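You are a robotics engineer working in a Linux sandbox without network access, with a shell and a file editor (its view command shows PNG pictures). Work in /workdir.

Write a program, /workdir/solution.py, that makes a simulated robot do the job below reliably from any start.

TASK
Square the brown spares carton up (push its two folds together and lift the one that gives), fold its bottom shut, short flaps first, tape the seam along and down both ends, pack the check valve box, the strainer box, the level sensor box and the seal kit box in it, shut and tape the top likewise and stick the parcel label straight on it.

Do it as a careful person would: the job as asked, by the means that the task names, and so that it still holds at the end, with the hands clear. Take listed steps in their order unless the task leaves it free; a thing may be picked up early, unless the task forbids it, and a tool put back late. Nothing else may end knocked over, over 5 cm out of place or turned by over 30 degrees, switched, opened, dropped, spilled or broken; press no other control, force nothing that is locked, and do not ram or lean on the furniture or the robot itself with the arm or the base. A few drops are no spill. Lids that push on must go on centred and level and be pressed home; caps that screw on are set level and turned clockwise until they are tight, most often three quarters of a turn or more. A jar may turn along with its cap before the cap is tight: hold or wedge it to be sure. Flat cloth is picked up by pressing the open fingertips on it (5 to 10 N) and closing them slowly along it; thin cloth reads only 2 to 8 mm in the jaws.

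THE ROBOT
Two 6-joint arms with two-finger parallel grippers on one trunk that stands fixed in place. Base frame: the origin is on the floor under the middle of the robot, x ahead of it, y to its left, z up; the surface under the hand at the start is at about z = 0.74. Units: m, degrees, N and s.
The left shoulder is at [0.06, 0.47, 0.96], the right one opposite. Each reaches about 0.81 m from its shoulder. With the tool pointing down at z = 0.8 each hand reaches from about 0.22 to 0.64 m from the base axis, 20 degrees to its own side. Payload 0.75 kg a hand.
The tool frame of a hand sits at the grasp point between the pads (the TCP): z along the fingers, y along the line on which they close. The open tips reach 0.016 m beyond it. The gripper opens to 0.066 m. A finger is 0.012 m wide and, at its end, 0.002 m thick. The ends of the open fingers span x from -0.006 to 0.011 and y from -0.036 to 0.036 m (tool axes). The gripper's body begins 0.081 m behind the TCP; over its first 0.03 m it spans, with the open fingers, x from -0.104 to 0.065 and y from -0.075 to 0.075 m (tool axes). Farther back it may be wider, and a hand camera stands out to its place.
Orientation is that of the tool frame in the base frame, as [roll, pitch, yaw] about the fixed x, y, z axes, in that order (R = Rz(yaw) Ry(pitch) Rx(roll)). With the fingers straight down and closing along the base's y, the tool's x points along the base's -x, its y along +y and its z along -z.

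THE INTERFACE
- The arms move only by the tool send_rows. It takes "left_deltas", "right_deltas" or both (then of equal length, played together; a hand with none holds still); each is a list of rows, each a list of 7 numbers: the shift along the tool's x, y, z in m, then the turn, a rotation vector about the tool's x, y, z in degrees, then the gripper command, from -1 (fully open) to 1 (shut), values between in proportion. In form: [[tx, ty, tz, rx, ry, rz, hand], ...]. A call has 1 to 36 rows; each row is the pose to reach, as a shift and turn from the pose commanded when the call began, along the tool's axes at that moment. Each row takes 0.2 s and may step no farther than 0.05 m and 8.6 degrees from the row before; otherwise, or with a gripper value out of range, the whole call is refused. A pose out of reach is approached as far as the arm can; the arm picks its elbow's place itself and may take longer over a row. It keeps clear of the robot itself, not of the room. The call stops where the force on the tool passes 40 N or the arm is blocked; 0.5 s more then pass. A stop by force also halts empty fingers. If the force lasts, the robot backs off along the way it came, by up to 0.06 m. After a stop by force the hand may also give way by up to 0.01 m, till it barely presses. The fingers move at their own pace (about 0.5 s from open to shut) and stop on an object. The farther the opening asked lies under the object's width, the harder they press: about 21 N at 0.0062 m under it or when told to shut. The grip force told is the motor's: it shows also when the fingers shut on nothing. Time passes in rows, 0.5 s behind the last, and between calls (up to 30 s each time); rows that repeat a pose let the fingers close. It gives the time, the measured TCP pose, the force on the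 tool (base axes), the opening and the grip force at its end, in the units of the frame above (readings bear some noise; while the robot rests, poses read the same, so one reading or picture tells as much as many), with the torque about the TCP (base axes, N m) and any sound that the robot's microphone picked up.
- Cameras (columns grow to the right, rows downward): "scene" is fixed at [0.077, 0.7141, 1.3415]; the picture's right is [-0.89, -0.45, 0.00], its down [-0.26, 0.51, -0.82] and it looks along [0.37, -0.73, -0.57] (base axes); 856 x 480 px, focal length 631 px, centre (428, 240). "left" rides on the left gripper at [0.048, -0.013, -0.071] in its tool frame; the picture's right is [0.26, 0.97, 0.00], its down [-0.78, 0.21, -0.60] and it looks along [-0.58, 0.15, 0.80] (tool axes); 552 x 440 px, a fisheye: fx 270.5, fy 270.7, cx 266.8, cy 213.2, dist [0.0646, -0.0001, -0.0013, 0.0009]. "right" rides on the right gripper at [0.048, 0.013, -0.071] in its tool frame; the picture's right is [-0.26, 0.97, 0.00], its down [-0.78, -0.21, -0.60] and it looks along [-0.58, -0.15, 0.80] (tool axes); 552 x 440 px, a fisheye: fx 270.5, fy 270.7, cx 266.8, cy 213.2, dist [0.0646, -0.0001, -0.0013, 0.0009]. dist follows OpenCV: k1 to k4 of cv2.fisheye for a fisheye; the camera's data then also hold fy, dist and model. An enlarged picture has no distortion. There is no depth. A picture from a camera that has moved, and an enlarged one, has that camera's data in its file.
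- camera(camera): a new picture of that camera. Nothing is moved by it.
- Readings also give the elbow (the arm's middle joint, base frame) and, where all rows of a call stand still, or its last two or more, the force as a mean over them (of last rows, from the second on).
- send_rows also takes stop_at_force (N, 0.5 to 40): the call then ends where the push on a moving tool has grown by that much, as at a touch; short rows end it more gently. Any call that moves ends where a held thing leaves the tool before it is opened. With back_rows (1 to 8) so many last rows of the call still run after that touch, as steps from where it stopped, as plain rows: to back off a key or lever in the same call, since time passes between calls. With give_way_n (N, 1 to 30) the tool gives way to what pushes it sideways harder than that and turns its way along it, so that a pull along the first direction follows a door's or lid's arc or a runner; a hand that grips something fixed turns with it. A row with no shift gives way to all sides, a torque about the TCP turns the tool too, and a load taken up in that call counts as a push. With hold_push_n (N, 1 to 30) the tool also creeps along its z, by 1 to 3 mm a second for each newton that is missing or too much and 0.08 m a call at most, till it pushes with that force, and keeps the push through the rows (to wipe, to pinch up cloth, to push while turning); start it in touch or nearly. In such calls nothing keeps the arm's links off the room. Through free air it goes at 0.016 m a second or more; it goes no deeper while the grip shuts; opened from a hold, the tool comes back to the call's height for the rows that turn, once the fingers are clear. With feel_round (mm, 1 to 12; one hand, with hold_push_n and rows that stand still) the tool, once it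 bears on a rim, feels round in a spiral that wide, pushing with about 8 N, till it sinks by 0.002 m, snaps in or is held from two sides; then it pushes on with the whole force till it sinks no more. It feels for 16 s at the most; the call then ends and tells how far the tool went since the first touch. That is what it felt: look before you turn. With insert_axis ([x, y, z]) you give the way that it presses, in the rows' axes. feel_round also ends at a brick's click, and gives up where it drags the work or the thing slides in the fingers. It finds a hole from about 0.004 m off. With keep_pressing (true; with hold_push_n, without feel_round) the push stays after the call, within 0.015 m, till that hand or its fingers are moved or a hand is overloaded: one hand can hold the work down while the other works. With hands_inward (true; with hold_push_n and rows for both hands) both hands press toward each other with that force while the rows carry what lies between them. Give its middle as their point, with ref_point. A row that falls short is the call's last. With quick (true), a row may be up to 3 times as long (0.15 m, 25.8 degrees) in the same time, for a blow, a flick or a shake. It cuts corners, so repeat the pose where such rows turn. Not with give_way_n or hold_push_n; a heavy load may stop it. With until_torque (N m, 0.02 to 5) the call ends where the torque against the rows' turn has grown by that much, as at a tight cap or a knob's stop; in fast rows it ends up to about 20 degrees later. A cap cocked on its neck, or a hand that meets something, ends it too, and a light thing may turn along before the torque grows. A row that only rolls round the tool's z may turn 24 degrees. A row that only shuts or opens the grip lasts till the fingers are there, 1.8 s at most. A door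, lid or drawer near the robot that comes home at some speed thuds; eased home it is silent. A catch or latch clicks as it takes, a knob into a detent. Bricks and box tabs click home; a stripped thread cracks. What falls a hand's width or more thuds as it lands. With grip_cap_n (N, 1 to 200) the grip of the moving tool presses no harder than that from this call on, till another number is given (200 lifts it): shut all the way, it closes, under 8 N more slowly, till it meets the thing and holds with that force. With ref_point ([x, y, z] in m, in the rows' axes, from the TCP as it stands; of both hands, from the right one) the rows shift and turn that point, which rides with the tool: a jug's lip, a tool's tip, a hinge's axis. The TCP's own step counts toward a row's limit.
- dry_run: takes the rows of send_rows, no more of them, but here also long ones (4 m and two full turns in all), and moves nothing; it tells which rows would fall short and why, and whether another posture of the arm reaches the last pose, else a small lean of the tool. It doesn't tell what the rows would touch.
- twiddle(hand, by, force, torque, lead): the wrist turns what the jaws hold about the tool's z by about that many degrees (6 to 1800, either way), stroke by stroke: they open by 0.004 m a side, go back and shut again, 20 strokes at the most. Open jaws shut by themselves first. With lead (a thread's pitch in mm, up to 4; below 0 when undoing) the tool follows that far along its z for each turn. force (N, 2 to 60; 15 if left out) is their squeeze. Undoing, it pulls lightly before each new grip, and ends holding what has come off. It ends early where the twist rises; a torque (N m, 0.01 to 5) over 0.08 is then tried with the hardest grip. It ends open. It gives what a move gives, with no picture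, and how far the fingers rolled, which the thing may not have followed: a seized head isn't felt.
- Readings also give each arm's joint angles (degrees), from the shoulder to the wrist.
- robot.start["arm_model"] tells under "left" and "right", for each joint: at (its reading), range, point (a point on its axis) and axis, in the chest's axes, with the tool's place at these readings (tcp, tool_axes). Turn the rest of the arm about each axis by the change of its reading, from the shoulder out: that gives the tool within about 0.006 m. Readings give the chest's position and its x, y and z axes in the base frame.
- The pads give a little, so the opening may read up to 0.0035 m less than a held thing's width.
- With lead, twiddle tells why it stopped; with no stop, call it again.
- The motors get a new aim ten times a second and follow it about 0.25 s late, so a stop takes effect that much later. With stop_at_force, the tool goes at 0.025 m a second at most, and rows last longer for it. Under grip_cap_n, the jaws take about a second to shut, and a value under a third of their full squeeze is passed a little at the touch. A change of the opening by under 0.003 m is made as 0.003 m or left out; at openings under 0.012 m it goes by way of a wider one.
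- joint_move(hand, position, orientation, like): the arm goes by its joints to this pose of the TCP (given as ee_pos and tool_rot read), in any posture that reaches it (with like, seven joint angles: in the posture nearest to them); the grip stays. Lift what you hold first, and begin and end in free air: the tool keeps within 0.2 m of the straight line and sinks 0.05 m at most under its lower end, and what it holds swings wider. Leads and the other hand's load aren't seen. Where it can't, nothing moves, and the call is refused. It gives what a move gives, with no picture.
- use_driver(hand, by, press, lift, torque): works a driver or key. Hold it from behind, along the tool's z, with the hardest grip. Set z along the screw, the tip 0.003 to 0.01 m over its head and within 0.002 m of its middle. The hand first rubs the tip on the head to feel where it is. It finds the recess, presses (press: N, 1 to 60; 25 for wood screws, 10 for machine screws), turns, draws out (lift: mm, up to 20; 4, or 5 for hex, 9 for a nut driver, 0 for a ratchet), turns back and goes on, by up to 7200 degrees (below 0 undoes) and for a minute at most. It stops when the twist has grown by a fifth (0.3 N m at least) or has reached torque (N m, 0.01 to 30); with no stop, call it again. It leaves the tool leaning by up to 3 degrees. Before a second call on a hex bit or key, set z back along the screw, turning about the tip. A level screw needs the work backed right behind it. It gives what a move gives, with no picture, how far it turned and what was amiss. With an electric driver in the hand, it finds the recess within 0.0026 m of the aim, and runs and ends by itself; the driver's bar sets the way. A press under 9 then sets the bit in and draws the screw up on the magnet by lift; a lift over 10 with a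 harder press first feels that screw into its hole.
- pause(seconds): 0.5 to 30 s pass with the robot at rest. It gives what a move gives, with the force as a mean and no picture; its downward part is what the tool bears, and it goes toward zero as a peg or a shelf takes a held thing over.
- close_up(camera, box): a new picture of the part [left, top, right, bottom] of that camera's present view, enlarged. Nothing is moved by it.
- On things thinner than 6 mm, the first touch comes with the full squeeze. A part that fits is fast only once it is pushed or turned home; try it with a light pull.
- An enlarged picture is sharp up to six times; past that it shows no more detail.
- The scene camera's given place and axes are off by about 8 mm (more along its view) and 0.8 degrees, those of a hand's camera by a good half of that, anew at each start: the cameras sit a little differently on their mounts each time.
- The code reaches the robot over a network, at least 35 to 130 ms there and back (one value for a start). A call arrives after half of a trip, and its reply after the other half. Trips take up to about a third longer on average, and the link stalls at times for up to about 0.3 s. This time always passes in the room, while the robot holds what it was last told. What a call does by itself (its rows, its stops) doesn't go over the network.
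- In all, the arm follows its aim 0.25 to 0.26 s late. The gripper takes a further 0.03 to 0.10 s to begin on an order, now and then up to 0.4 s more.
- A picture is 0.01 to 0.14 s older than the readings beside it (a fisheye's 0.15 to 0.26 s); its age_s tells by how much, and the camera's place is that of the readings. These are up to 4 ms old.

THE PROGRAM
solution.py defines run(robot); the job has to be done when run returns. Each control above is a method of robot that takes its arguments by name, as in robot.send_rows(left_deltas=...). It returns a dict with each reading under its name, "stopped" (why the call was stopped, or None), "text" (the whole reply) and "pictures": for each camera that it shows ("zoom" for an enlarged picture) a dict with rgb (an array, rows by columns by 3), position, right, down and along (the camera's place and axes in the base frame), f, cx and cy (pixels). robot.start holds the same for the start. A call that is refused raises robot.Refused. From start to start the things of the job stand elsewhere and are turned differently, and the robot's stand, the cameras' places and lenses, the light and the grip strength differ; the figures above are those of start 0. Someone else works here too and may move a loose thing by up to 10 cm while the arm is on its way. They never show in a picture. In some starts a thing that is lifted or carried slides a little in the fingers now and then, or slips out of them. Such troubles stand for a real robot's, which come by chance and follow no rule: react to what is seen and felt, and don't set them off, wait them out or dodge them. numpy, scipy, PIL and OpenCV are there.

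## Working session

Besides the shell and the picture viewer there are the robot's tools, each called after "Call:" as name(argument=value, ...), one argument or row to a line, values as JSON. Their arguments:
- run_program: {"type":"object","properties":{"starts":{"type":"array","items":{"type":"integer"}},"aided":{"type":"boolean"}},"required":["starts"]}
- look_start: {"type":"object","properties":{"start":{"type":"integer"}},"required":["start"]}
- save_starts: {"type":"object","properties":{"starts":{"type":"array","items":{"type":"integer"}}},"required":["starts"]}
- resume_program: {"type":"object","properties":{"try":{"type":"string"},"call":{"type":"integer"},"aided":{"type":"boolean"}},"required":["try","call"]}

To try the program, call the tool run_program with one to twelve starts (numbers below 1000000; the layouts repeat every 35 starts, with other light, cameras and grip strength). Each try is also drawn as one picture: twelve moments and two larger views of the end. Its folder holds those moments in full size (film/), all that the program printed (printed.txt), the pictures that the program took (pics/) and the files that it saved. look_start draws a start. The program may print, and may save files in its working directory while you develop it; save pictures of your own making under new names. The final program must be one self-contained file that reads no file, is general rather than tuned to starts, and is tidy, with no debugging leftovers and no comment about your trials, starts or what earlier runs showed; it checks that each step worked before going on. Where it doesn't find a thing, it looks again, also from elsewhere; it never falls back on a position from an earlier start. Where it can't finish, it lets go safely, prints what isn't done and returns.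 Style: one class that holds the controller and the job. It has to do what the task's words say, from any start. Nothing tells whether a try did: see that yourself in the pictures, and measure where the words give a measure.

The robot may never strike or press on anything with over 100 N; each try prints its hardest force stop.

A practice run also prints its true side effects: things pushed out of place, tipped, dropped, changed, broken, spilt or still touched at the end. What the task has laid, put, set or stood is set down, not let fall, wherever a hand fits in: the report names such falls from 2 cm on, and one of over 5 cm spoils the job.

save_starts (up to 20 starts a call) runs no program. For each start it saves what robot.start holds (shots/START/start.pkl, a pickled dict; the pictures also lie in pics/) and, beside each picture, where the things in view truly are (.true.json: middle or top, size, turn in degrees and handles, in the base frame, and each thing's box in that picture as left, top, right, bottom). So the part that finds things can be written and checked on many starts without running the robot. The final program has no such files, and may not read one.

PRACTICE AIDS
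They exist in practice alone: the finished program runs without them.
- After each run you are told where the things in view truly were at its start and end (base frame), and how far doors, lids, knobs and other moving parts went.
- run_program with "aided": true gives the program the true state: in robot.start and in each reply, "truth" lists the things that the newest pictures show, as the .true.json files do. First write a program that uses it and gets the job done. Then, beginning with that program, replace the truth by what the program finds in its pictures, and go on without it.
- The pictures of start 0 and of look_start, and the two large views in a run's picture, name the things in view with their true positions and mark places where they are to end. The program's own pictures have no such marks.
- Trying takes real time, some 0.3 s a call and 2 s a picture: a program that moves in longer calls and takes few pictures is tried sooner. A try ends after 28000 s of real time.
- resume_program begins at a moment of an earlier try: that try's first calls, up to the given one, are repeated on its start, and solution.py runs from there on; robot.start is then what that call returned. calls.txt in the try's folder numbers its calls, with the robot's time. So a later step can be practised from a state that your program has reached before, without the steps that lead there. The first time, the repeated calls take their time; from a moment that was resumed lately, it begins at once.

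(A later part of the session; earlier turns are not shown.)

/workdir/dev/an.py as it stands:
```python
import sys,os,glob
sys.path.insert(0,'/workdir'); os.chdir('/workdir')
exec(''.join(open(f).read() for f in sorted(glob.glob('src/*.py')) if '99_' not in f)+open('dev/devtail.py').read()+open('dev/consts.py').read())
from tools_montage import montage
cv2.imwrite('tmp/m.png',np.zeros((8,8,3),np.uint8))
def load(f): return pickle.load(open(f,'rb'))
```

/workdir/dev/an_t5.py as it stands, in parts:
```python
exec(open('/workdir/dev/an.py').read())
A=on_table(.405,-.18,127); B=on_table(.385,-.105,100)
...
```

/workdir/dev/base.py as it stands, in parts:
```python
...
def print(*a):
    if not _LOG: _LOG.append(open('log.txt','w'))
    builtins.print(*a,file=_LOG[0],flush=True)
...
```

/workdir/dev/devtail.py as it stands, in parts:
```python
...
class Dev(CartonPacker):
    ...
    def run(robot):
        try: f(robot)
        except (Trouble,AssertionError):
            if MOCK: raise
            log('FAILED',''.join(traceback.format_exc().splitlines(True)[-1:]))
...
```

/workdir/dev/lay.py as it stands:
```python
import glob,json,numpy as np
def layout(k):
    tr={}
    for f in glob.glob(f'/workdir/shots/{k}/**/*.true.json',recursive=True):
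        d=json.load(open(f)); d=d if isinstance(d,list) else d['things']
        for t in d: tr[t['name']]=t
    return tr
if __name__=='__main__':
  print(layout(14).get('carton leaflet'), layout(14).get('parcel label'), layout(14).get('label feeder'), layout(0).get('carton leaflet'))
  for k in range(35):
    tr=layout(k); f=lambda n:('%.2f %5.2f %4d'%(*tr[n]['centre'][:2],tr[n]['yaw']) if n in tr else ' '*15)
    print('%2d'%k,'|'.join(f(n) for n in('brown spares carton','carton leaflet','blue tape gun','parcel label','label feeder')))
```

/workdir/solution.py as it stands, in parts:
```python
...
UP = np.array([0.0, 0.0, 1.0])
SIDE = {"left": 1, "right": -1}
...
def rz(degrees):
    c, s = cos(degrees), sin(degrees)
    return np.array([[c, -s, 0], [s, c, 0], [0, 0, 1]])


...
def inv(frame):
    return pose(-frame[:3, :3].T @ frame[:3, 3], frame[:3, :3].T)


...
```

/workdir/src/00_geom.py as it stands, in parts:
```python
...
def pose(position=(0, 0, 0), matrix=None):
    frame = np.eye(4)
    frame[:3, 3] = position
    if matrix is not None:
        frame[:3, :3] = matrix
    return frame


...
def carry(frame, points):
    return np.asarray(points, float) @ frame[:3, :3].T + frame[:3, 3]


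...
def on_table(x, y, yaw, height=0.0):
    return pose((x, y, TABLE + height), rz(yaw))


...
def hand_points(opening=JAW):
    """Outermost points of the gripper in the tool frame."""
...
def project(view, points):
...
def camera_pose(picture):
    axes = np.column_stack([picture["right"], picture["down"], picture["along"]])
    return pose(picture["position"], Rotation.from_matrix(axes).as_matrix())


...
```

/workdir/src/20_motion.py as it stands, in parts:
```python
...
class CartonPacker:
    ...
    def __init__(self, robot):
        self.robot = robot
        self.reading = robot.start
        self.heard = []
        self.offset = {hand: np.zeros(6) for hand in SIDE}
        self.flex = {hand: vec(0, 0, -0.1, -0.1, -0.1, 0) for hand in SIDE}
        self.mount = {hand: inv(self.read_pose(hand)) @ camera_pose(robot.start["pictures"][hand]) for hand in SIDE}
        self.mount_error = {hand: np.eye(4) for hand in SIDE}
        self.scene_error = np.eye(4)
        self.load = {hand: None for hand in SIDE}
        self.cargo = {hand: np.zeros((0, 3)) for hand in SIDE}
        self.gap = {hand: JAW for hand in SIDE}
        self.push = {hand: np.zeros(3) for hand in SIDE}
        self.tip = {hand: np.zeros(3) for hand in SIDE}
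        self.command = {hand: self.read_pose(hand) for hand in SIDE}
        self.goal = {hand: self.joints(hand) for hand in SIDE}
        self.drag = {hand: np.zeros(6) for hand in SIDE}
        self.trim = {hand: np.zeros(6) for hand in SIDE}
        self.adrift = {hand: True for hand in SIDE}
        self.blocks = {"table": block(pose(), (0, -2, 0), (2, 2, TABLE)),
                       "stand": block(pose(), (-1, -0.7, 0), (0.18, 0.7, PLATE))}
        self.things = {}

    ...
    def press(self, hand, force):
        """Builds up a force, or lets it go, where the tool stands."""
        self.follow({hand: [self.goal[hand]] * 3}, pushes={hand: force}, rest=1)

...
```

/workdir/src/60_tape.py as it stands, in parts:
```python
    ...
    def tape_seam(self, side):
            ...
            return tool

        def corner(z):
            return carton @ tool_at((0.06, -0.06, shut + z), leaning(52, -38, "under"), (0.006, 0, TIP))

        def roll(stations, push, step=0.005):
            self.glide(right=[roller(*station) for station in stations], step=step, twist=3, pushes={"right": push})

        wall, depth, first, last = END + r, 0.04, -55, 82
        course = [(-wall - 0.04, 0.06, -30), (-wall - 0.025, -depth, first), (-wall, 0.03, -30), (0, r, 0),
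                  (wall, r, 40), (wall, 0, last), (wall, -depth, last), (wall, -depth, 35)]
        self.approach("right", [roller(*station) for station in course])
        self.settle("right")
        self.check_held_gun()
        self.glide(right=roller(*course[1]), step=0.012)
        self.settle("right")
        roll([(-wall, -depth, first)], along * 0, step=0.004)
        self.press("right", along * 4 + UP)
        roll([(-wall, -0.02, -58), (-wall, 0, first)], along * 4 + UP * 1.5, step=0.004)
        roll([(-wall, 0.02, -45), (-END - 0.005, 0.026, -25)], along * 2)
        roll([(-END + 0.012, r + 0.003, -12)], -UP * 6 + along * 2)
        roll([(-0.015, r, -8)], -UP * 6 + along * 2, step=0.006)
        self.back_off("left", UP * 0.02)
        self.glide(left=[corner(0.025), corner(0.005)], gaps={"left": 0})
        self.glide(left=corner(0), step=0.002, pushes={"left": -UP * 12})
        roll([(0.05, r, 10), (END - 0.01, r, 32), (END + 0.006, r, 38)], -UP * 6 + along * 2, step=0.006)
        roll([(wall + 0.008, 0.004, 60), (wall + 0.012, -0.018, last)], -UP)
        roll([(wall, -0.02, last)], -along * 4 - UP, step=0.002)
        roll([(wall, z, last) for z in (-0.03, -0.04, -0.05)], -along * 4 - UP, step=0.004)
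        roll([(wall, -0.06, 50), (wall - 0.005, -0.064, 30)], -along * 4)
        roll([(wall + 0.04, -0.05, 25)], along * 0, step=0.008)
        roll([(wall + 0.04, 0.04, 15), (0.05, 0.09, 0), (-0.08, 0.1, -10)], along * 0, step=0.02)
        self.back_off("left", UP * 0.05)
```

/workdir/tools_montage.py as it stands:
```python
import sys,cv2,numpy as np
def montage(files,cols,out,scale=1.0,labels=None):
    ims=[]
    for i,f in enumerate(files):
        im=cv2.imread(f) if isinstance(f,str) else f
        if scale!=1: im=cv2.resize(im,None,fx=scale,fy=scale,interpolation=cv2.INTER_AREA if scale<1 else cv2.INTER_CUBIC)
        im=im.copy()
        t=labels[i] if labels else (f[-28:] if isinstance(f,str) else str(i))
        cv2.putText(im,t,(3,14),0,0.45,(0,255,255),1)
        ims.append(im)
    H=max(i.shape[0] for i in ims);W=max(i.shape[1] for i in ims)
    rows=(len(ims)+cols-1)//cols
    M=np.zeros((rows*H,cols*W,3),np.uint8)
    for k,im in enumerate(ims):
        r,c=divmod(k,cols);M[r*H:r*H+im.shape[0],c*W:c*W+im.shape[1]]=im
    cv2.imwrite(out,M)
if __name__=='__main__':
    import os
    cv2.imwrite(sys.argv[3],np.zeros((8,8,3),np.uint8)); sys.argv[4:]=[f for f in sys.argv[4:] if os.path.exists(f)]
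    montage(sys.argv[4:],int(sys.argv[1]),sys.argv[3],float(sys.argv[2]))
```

Call:
resume_program(
  try="047_start14",
  call=346,
  aided=true,
)

```text
start 14: the program ran to its end; ended at 854 s after 59 calls; force stops 0; side effects: pk gun is still touched; picture: runs/052_start14/film.png
truly, at the start (base frame, m): brown spares carton middle [0.417, -0.181, 0.742], turned -88.0 degrees; check valve box middle [0.47, 0.027, 0.757], turned -165.0 degrees; brown spares carton inside top [0.375, -0.183, 0.818], turned -88.0 degrees; strainer box middle [0.405, 0.126, 0.76], turned 55.0 degrees; level sensor box middle [0.302, 0.059, 0.755], turned 96.0 degrees; seal kit box middle [0.488, 0.253, 0.754], turned 151.0 degrees; parcel label middle [0.577, 0.062, 0.815], turned -93.0 degrees; brown spares carton left bottom flap middle [0.333, -0.149, 0.748], turned to 0.0 degrees (shut 90.0, open 0.0); brown spares carton left wall middle [0.415, -0.146, 0.748], turned to 2.0 degrees (shut 90.0, open 0.0); brown spares carton front bottom flap middle [0.33, -0.185, 0.742], turned to 0.0 degrees (shut 90.0, open 0.0); brown spares carton left top flap middle [0.498, -0.143, 0.748], turned to 0.0 degrees (shut 90.0, open 0.0); brown spares carton front top flap middle [0.503, -0.178, 0.742], turned to 0.0 degrees (shut 90.0, open 0.0); brown spares carton back bottom flap middle [0.336, -0.334, 0.751], turned to 0.0 degrees (shut 90.0, open 0.0); brown spares carton back wall middle [0.422, -0.331, 0.751], turned to 178.0 degrees (shut 90.0, open 0.0); brown spares carton back top flap middle [0.508, -0.328, 0.751], turned to 0.0 degrees (shut 90.0, open 0.0); label feeder middle [0.603, 0.061, 0.777], turned -93.0 degrees
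truly, at the end (base frame, m): brown spares carton middle [0.414, -0.179, 0.79], turned -47.0 degrees; brown spares carton inside top [0.358, -0.232, 0.748], turned -47.0 degrees; parcel label middle [0.577, 0.062, 0.815], turned -93.0 degrees; blue tape gun middle [0.464, -0.344, 1.065], turned 136.0 degrees; brown spares carton left wall middle [0.282, -0.151, 0.79], turned to 89.3 degrees (shut 90.0, open 0.0); brown spares carton left top flap middle [0.308, -0.179, 0.834], turned to 90.0 degrees (shut 90.0, open 0.0); brown spares carton front top flap middle [0.386, -0.206, 0.838], turned to 90.3 degrees (shut 90.0, open 0.0); brown spares carton back top flap middle [0.331, -0.26, 0.838], turned to 90.0 degrees (shut 90.0, open 0.0); brown spares carton back wall middle [0.303, -0.286, 0.79], turned to 90.7 degrees (shut 90.0, open 0.0); brown spares carton right top flap middle [0.408, -0.287, 0.834], turned to 90.0 degrees (shut 90.0, open 0.0); brown spares carton right wall middle [0.435, -0.314, 0.79], turned to 89.3 degrees (shut 90.0, open 0.0); label feeder middle [0.603, 0.061, 0.777], turned -93.0 degrees; carton leaflet middle [0.793, -0.318, 0.873], turned -94.0 degrees
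truly, parts that move: brown spares carton left bottom flap turns from 90 (shut) to 0 (open) degrees: 0 at the start, 0 to 0 on the way, 0 at the end; brown spares carton left wall turns from 90 (shut) to 0 (open) degrees: 2 at the start, 2 to 89.4 on the way, 89.3 at the end; brown spares carton front bottom flap turns from 90 (shut) to 0 (open) degrees: 0 at the start, 0 to 90 on the way, 90 at the end; brown spares carton left top flap turns from 90 (shut) to 0 (open) degrees: 0 at the start, 0 to 90 on the way, 90 at the end; brown spares carton front top flap turns from 90 (shut) to 0 (open) degrees: 0 at the start, 0 to 90.3 on the way, 90.3 at the end; brown spares carton back bottom flap turns from 90 (shut) to 0 (open) degrees: 0 at the start, 0 to 90 on the way, 90 at the end; brown spares carton back wall turns from 90 (shut) to 0 (open) degrees: 178 at the start, 90.6 to 178 on the way, 90.7 at the end; brown spares carton back top flap turns from 90 (shut) to 0 (open) degrees: 0 at the start, 0 to 90.3 on the way, 90 at the end
```

```bash
cd /workdir && ./lg2 052_start14 130 | sed -E 's/ le\[[^]]*\]//'; python3 tools_montage.py 1 .7 tmp/m.png runs/052_start14/*wall.jpg
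```

```text
held [-0.047 -0.009 -0.008] [ 1.2 -0.4 -0.5]
tape_x37 re[-1 -1 -3] roller [-126 -2 65] lean -54 side -0 yaw 0
SOUND 356 rip
press re[ 1 -3 -3] roller [-125 -4 62] lean -53 side 0 yaw -0
tape_x39 re[ 4 -4 1] roller [-125 -3 66] lean -53 side -1 yaw -1
tape_x39 re[ 5 -3 -5] roller [-126 -3 65] lean -51 side 0 yaw -0
tape_x39 re[ 5 -3 -6] roller [-126 -1 72] lean -51 side -0 yaw -1
SOUND 364 rip
tape_x40 re[ 6 -5 -6] roller [-116 -3 116] lean -24 side 1 yaw 0
SOUND 366 rip
tape_x41 re[ 6 -2 -4] roller [-92 -1 111] lean -14 side 1 yaw 1
SOUND 368 rip, rip, rip
SOUND 372 rip, rip, rip, rip, rip
== mark edge call 372 t 806.5 wall 49
SOUND 373 rip
tape_x50 re[ 4 2 -6] roller [ 99 -1 111] lean 33 side -0 yaw 1
tape_x51 re[ 8 4 -11] roller [126 3 103] lean 37 side 0 yaw 2
tape_x52 re[ 1 3 -4] roller [133 0 105] lean 59 side -2 yaw 2
tape_x53 re[0 1 5] roller [137 -1 96] lean 81 side -3 yaw 1
tape_x54 re[ 0 -1 6] roller [126 -2 87] lean 79 side -4 yaw 2
tape_x55 re[2 0 5] roller [126 -4 82] lean 77 side -5 yaw 2
SOUND 385 rip
tape_x56 re[3 0 5] roller [126 -5 78] lean 76 side -5 yaw 2
tape_x57 re[3 0 6] roller [126 -5 69] lean 73 side -4 yaw 1
tape_x57 re[3 0 8] roller [125 -6 65] lean 73 side -4 yaw 1
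tape_x57 re[3 0 6] roller [126 -6 57] lean 71 side -4 yaw 1
tape_x57 re[2 0 8] roller [126 -6 52] lean 69 side -4 yaw 1
SOUND 395 snap, rip
tape_x58 re[-3 0 -5] roller [126 -3 32] lean 53 side -2 yaw 2
tape_x59 re[-8 -1 -6] roller [128 -3 36] lean 40 side -1 yaw 3
tape_x60 re[1 1 1] roller [144 -5 41] lean 23 side -1 yaw 2
SOUND 402 snap
```

View /workdir/tmp/m.png

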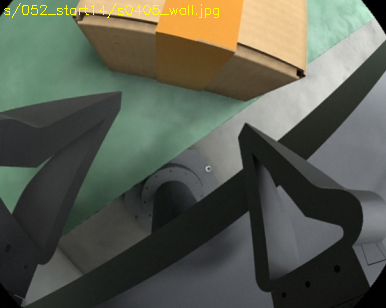

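```bash
cd /workdir && cat > tmp/a.py <<'E'
exec(open('dev/an.py').read())
out=[]
for run,K,shut in(('041_start14',on_table(.408,-.183,128),.174),('049_start14',on_table(.407,-.182,128),.174),('047_start14',on_table(.358,-.232,133),.1),('051_start14',on_table(.36,-.234,133),.1),('052_start14',on_table(.358,-.232,133),.1)):
    for f in sorted(glob.glob(f'runs/{run}/*wall.jpg')):
        v,_=load(f[:-9]+'.pkl'); s=SIDE[v['camera']]
        Y,Z=np.meshgrid(np.arange(-.05,.05,.0007),np.arange(shut+.01,shut-.115,-.0007))
        P=np.stack([s*.113+0*Y,Y,Z],-1); u=project(v,carry(K,P)).astype(np.float32)
        im=cv2.remap(v['rgb'],u[...,0],u[...,1],cv2.INTER_LINEAR)[...,::-1].copy(); im=(255*(im/255.)**.6).astype(np.uint8)
        for d in range(0,101,10): y=int((.01+d/1000)/.0007); cv2.line(im,(0,y),(14 if d%50 else 30,y),(0,0,255))
        cv2.putText(im,run[:3]+v['camera'][0],(60,10),0,.4,(255,0,0)); out.append(im)
cv2.imwrite('tmp/m.png',np.hstack(out))
E
timeout 100 python3 tmp/a.py
```

```text
(no output)
```

View /workdir/tmp/m.png

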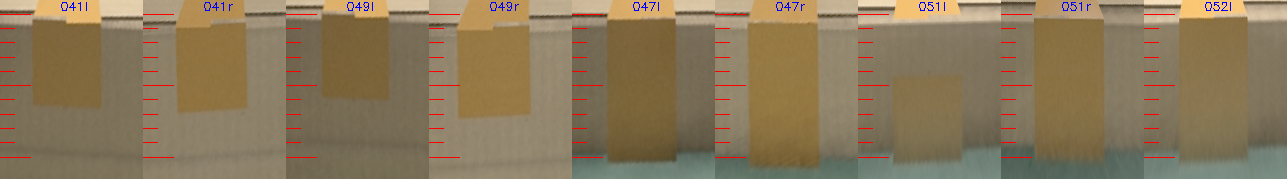

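```bash
cd /workdir; python3 - <<'E'
p='src/60_tape.py'; s=open(p).read()
s=s.replace('''        wall, depth, first, last = END + r, 0.04, -55, 82''','''        def bite(end, z, lean, push):
            """Presses the roller on an end wall till the tape is heard to run. Gives the roller's place."""
            for inward in (0.004, 0.008, 0.012, 0.017):
                roll([(end * (wall - inward), z, lean)], push, step=0.002)
                if "rip" in self.heard:
                    break
            return end * (wall - inward)

        wall, depth, first, last = END + r, 0.036, -55, 82''')
s=s.replace('''        roll([(-wall, -depth, first)], along * 0, step=0.004)
        self.press("right", along * 4 + UP)
        roll([(-wall, -0.02, -58), (-wall, 0, first)], along * 4 + UP * 1.5, step=0.004)''','''        roll([(-wall - 0.004, -depth, first)], along * 0, step=0.004)
        self.heard = []
        x = bite(-1, -depth, first, along * 3 + UP)
        roll([(x, -0.02, -58), (x, 0.003, first)], along * 3 + UP * 2, step=0.004)''')
s=s.replace('''        roll([(wall, -0.02, last)], -along * 4 - UP, step=0.002)
        roll([(wall, z, last) for z in (-0.03, -0.04, -0.05)], -along * 4 - UP, step=0.004)
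        roll([(wall, -0.06, 50), (wall - 0.005, -0.064, 30)], -along * 4)''','''        self.heard = []
        roll([(wall, -0.022, last)], -along * 4 - UP, step=0.002)
        x = bite(1, -0.028, last, -along * 4 - UP)
        roll([(x - 0.003, z, last) for z in (-0.038, -0.048)], -along * 4 - UP, step=0.003)
        roll([(wall, -0.042, 50), (wall, -0.04, 30)], -along * 4)''')
s=s.replace('''roll([(wall + 0.04, -0.05, 25)]''','''roll([(wall + 0.04, -0.04, 25)]''')
open(p,'w').write(s)
E
cat dev/an_cal2.py; cat dev/consts.py | cut -c1-900; cat dev/plot_top.py | head -40; cat dev/e5.py | head -60
```

```text
exec(open('/workdir/dev/an_base.py').read())
from scipy.optimize import least_squares
from scipy.ndimage import map_coordinates as mc
from tools_montage import montage
def model():
    E=[]
    for y in np.arange(-.115,.116,.01):
        if abs(abs(y)-.048)<.006: continue
        inner=abs(y)<.048
        E.append((-.111 if inner else -.108,y,.001,.007,-1,0,0)); E.append((.261 if inner else .258,y,.006,.0125,1,0,0))
    for sg in (-1,1):
        for x in np.arange(-.1,.255,.01):
            if abs(x-.04)<.008 or abs(x-.11)<.008: continue
            if x<.04: E.append((x,sg*.1235,.001,.003,0,sg,0))
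            elif x<.11: E.append((x,sg*.1235,.001,.0125,0,sg,0))
            else: E.append((x,sg*.1235,.0095,.0125,0,sg,0))
        for y in np.arange(.056,.116,.006): E.append((.04,sg*y,.011,.011,1,0,1))
    return np.array(E)
E=model()
def measure(p,rgb,T,C,fm,rng):
    o=(inv(C)@T)[:3,3]; near=((o[:2]-E[:,:2])*E[:,4:6]).sum(1)>0
    X=app(C,np.c_[E[:,:2],np.where(near,E[:,2],E[:,3])]); N=np.c_[E[:,4:6],0*E[:,0]]@C[:3,:3].T; Tn=np.cross(N,[0,0,1])
    u=project(p,X,T); t=project(p,X+Tn*1e-3,T)-u; t/=np.linalg.norm(t,axis=1)[:,None]; n=t[:,::-1]*[1,-1]; n*=np.sign(((project(p,X+N*1e-3,T)-u)*n).sum(1))[:,None]
    s=np.arange(-rng-3,rng+3.1,.5); G=u[:,None]+n[:,None]*s[None,:,None]
    f=cv2.GaussianBlur(rgb.astype(np.float32),(0,0),1.0)+3
    rg=(f[...,0]-f[...,1])+.3*(f[...,1]-f[...,2]); L=f.mean(2)
    a=mc(rg,[G[...,1],G[...,0]],order=1); l=mc(L,[G[...,1],G[...,0]],order=1); bad=mc(fm.astype(float),[G[...,1],G[...,0]],order=1,cval=1)>0
    sc=np.where(E[:,6:7]>0,(np.minimum(l[:,:-12],l[:,12:])-l[:,6:-6])*.7,a[:,4:-8]-a[:,8:-4])
    sc[bad[:,:-12]|bad[:,12:]]=0
    k=np.clip(sc.argmax(1),1,sc.shape[1]-2); i=np.arange(len(k)); y0,y1,y2=sc[i,k-1],sc[i,k],sc[i,k+1]
    off=s[6:-6][k]+.5*np.clip((y0-y2)/(2*(y0-2*y1+y2)-1e-9),-1,1)
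    ok=(y1>14)&(y0>0)&(y2>0)
    return X[ok],(u+n*off[:,None])[ok],n[ok]
if __name__=='__main__':
  OUT=pickle.load(open('tmp/cal.pkl','rb')); RES={}
  for st,(D,C) in OUT.items():
    for h in SIDE:
        d=[x for x in D if x['h']==h]; ims=[cv2.imdecode(x['pic']['rgb'],1) for x in d]
        st_=np.array(ims).astype(np.float32); fm=(np.percentile(st_.std(3),85,axis=0)<6)&(np.percentile(st_.mean(3),70,axis=0)<85)&(np.median(st_.mean(3),axis=0)<70); fm=cv2.dilate(cv2.morphologyEx(fm.astype(np.uint8),cv2.MORPH_OPEN,np.ones((3,3))),np.ones((7,7)))>0
        for x in d: x['g']=grav(h,x['q'])
        def Tof(x,b):
            dq=b[:6]+b[12:18]*x['g']
            return x['meas']@inv(fk(h,x['q']))@fk(h,x['q']+dq)@inv(x['meas'])@x['T0']@pose(b[6:9]*.001,Rot.from_rotvec(b[9:12],degrees=True).as_matrix())
        b=np.zeros(18); pri=np.r_[[3]*6,[5]*3,[.6]*3,[.3]*3,[2]*3]
        for rng,fs in ((40,8),(20,4),(10,2),(8,2)):
            M=[measure(x['pic'],im,Tof(x,b),C,fm,rng) for x,im in zip(d,ims)]
            f=lambda b:np.concatenate([((project(x['pic'],m[0],Tof(x,b))-m[1])*m[2]).sum(1) for x,m in zip(d,M)]+[b/pri*3])
            b=least_squares(f,b,loss='cauchy',f_scale=fs,max_nfev=8).x
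        r=f(b); print(st,h,'off',b[:6].round(1),'cam',b[6:12].round(1),'comp',b[13:17].round(2),'mad',np.median(np.abs(r)).round(2))
        L=[]
        for x,im in zip(d,ims):
            T=Tof(x,b); T1=T
            for rng in (10,4):
                m=measure(x['pic'],im,T1,C,fm,rng)
                Tx=lambda y:T@pose(y[:3]*.001,Rot.from_rotvec(y[3:],degrees=True).as_matrix())
                s=least_squares(lambda y:np.r_[((project(x['pic'],m[0],Tx(y))-m[1])*m[2]).sum(1),y*[.1,.1,.1,.5,.5,.5]],np.zeros(6),loss='cauchy',f_scale=1); T1=Tx(s.x)
            x['T']=T1; x['m']=m; x['rms']=np.median(np.abs(s.fun)); K=inv(x['T0'])@x['meas']
            L.append(np.r_[1000*((T1@K)[:3,3]-(T@K)[:3,3]),rvec(T1[:3,:3]@T[:3,:3].T),x['rms']])
        L=np.array(L); print('    left over tcp mm/deg (median abs)',np.median(np.abs(L),0).round(2))
        RES[st,h]=(d,b,C)
  pickle.dump(RES,open('tmp/cal2.pkl','wb'))
CAL={30: {'left': [-0.65, 0.79, 0.09, 0.23, 1.97, -0.46, 2.11, 1.85, -2.69, -0.25, 0.01, -0.02, -0.0, -0.09, -0.14, -0.11, -0.1, 0.19], 'right': [-0.05, 2.18, -1.76, -1.53, 2.17, -2.88, 4.22, 3.59, -15.69, -0.63, -0.05, -0.19, -0.0, -0.11, 0.07, -0.96, -0.7, -0.76]}, 22: {'left': [0.43, -0.36, 0.69, -0.19, -0.33, 1.51, -3.18, 3.73, 4.14, 0.37, 0.08, 0.09, 0.0, 0.01, -0.25, 0.61, 0.11, 0.72], 'right': [-0.09, 0.71, -0.39, 0.42, 0.63, -4.2, 0.19, -0.85, 0.55, 0.17, -0.1, -0.12, 0.0, -0.02, -0.06, -0.31, -0.21, -0.15]}, 14: {'left': [0.58, -0.22, 1.03, -0.86, -2.23, -0.92, 3.86, 2.25, -0.79, -0.61, -0.46, -0.09, -0.0, 0.02, -0.19, 0.15, -0.25, 0.01], 'right': [0.62, -0.85, 0.48, -0.82, -2.02, 0.84, 1.01, -4.38, 0.82, -0.76, 0.16, 0.33, -0.0, 0.11, 0.08, 0.95, 0.08, -4.02]}}
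CAMS=[[0.077, 0.7141, 1.3415], [0.1516, 0.6439, 1.4839], [0.4058, 0.1607, 1.768], [0.3802, -0.6895, 1.4028], [0.1908, -1.0585, 1.4827], [0.2421, -0.7127, 1.3831], [0.2588, 0.6485, 1.5671], [0.2337, -0.939, 1.8064], [0.1541, -0.7482, 1.5186], [0.1368, -0.6807, 1.5743], [0.1962, -1.221, 1.5693], [0.1661, -0.6226, 1.4372], [0.1839, 0.708, 1.3158], [0.1741, -0.7194, 1.5527], [0.1921, -0.6053, 1.6755], [0.341, -0.6055, 1.6348], [0.1232, -0.7792, 1.4431], [0.32, -0.5511, 1.6178], [-0.1148, 0.5717, 1.8365], [0.4311, -0.8419, 1.4006], [0.2328, -0.7606, 1.8752], [-0.0338, -0.8363, 2.2295], [0.3823, -0.648, 1.5871], [0.3024, -0.65, 1.4962], [0.183, -0.793, 1.401], [0.1738, -0.705, 1.4972], [0.2677, -0.7618, 1.3927], [0.2364, -0.8176, 1.4168], [0.2576, -0.8022, 1.3904], [0.404, -0.668, 1.435], [0.1314, 0.6923, 1.4912], [0.2175, -0.8176, 1.4174], [0.442, -0.7556, 1.4862], [-0.4317, 0.6002, 1.6137], 
exec(open('/workdir/dev/an.py').read())
def scene(k):
    st=load(f'shots/{k}/start.pkl'); p=st['scene'] if 'scene' in st else st['pictures']['scene']
    v={key:p[key] for key in('rgb','f','cx','cy')}; v['pose']=camera_pose(p); return v
if __name__=='__main__':
  S=210; ims=[]
  for k in range(35):
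    v=scene(k); ys,xs=np.meshgrid(np.arange(.75,-.85,-1/S),np.arange(1.0,.1,-1/S)); P=np.dstack([xs,ys,xs*0+TABLE])
    u=project(v,P).astype(np.float32); im=cv2.remap(v['rgb'][...,::-1].copy(),u[...,0],u[...,1],cv2.INTER_LINEAR)
    for x in(.2,.3,.4): r=int((1-x)*S); im[r,::3]=(0,255,255)
    for y in(.4,0,-.4): c=int((.75-y)*S); im[::3,c]=(0,255,255)
    cv2.putText(im,str(k),(4,16),0,.5,(0,0,255),2); ims.append(im)
  ims.append(ims[0]*0); cv2.imwrite('tmp/m.png',np.vstack([np.hstack(ims[i:i+6]) for i in range(0,36,6)]))
def run(robot):
    c=Ctl(robot); rng=np.random.default_rng(2); D=[]
    park=V(-20,-10,80,0,90,0)
    for h in SIDE:
        c.jmove(h,pose(c.cmd[h][:3,3]+V(0,0,.02),down(0))); c.show('anch',[h]); jgo(c,h,park)
    for h in ('right','left'):
        k=0
        while k<22:
            T=pose((rng.uniform(.28,.6),rng.uniform(-.35,.3) if h=='left' else rng.uniform(-.6,.15),rng.uniform(.88,1.15)),aim(V(0,0,-1)+rng.normal(0,.7,3),rng.normal(size=3))); q=ik(h,T)
            if q is None or (q<LO+10).any() or (q>HI-10).any() or q[4]<22 or abs(q[3])>80 or q[2]<22 or abs(q[5])>150: continue
            q0=ik(h,c.cmd[h],c.q(h)); P=np.concatenate([app(A,hand_points()) for A in jrows(h,q0,q)])
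            if P[:,2].min()<.87 or P[:,0].max()>.66 or P[:,0].min()<.2: continue
            k+=1
            def go(qn,hold=2):
                qa=ik(h,c.cmd[h],c.q(h)); qm=c.q(h); jgo(c,h,qn,hold=hold); D.append(dict(h=h,qc=qn,qprev=qa,qm=qm,q=c.q(h),F=c.F(h),M=np.array(c.last[h+'_moment']),k=k,hold=hold))
            go(q,0); go(q,2)
            d=rng.choice([-1,1],6)*1.0
            for i in range(1,4): go(q+d*i*.8)
            for i in range(1,3): go(q+d*(2.4-1.5*i))
        jgo(c,h,park)
    keep('servo',D)
    for h,P in (('right',(.42,-.5+.0,.80)),('left',(.4,-.1,.80))):
        if h=='right': P=(.62,-.25,.8)
        jgo(c,h,ik(h,pose(V(*P)+V(0,0,.1),down(0)))); c.move(**{h:pose(P,down(0))},**{h[0]+'g':1},hold=2)
        for z in list(np.arange(.79,.729,-.005))+list(np.arange(.74,.79,.01)):
            c.move(**{h:pose((*P[:2],z),down(0))},hold=2); c.show(f'{z:.3f}',[h])
        c.move(**{h:pose(V(*P)+V(0,0,.15),down(0))}); jgo(c,h,park)
```

```bash
cd /workdir; cat > tmp/a.py <<'E'
exec(open('dev/an.py').read()); exec(open('dev/lay.py').read().split("if __name__")[0])
rows=[]
for k in range(0,35,3):
    st=load(f'shots/{k}/start.pkl'); p=st['pictures']['left'] if 'pictures' in st else st['left']
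    v={key:p[key] for key in("rgb", "f", "fy", "cx", "cy", "dist", "model") if key in p}; v['pose']=camera_pose(p); L=layout(k); row=[]
    for n in [b+' box' for b in BOXES]+['parcel label']:
        t=L[n]; F=pose((*t['centre'][:2],t['centre'][2]+t['size'][2]/2),rz(t['yaw'])); s=.1 if 'label' in n else .07
        X,Y=np.meshgrid(np.linspace(-s,s,110),np.linspace(s,-s,110)); u=project(v,carry(F,np.dstack([X,Y,0*X]))).astype(np.float32)
        row.append(cv2.remap(v['rgb'],u[...,0],u[...,1],cv2.INTER_LINEAR)[...,::-1])
    rows.append(np.vstack(row))
cv2.imwrite('tmp/m.png',np.hstack(rows))
E
timeout 100 python3 tmp/a.py
```

```text
(no output)
```

View /workdir/tmp/m.png

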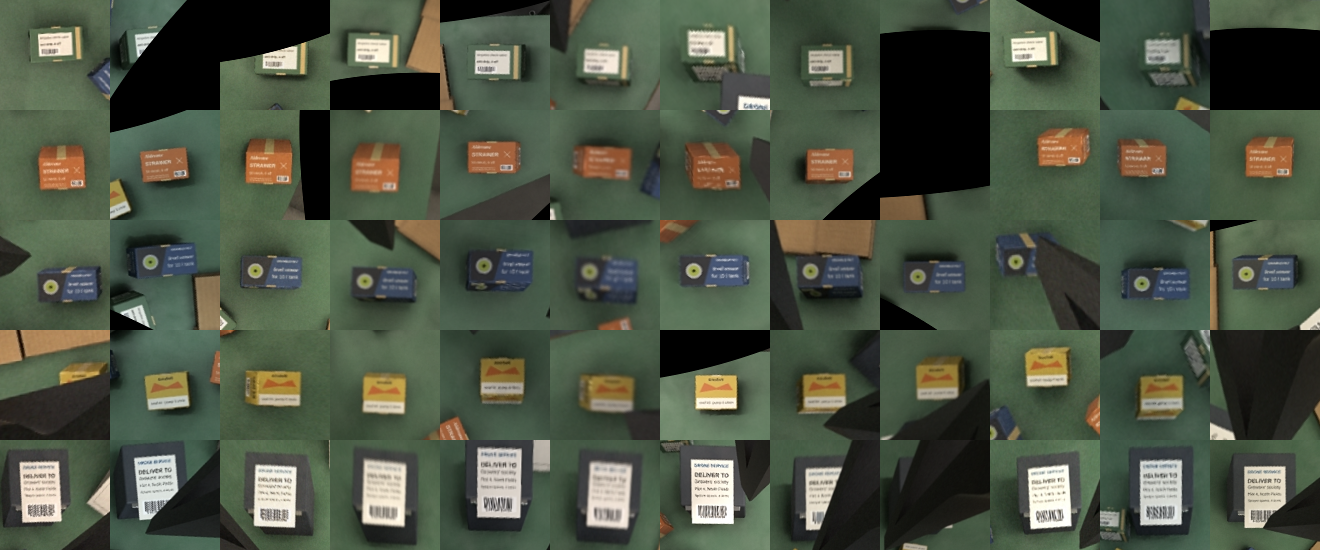

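```bash
cd /workdir && cat > tmp/a.py <<'E'
exec(open('dev/an.py').read())
out=[]
for k,h in((14,'left'),(3,'right')):
    st=load(f'shots/{k}/start.pkl'); p=st['pictures'][h] if 'pictures' in st else st[h]
    T=pose(st[h+'_ee_pos'],Rotation.from_euler('xyz',st[h+'_tool_rot'],degrees=True).as_matrix())
    v={key:p[key] for key in("rgb", "f", "fy", "cx", "cy", "dist", "model") if key in p}; v['pose']=inv(T)@camera_pose(p)
    im=cv2.resize((255*(v['rgb'][...,::-1]/255.)**.5).astype(np.uint8),None,fx=1.3,fy=1.3)
    for u in project(v,hand_points()): cv2.circle(im,tuple(int(x) for x in u*1.3),3,(0,0,255),-1)
    out.append(im)
cv2.imwrite('tmp/m.png',np.hstack(out))
M=[]
for k in range(35):
    st=load(f'shots/{k}/start.pkl'); h='left'; p=st['pictures'][h] if 'pictures' in st else st[h]
    T=pose(st[h+'_ee_pos'],Rotation.from_euler('xyz',st[h+'_tool_rot'],degrees=True).as_matrix()); m=inv(T)@camera_pose(p); M.append([*m[:3,3]*1000,*m[:3,2]*57,p['f'],p['cx'],p['cy'],*p['rgb'].shape[:2]])
print(np.mean(M,0).round(1),np.std(M,0).round(1))
E
timeout 100 python3 tmp/a.py
```

```text
[ 47.9 -12.6 -69.  -32.9   8.7  45.7 270.5 266.8 213.2 440.  552. ] [0.6 0.6 0.3 0.  0.1 0.  0.  0.  0.  0.  0. ]
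```

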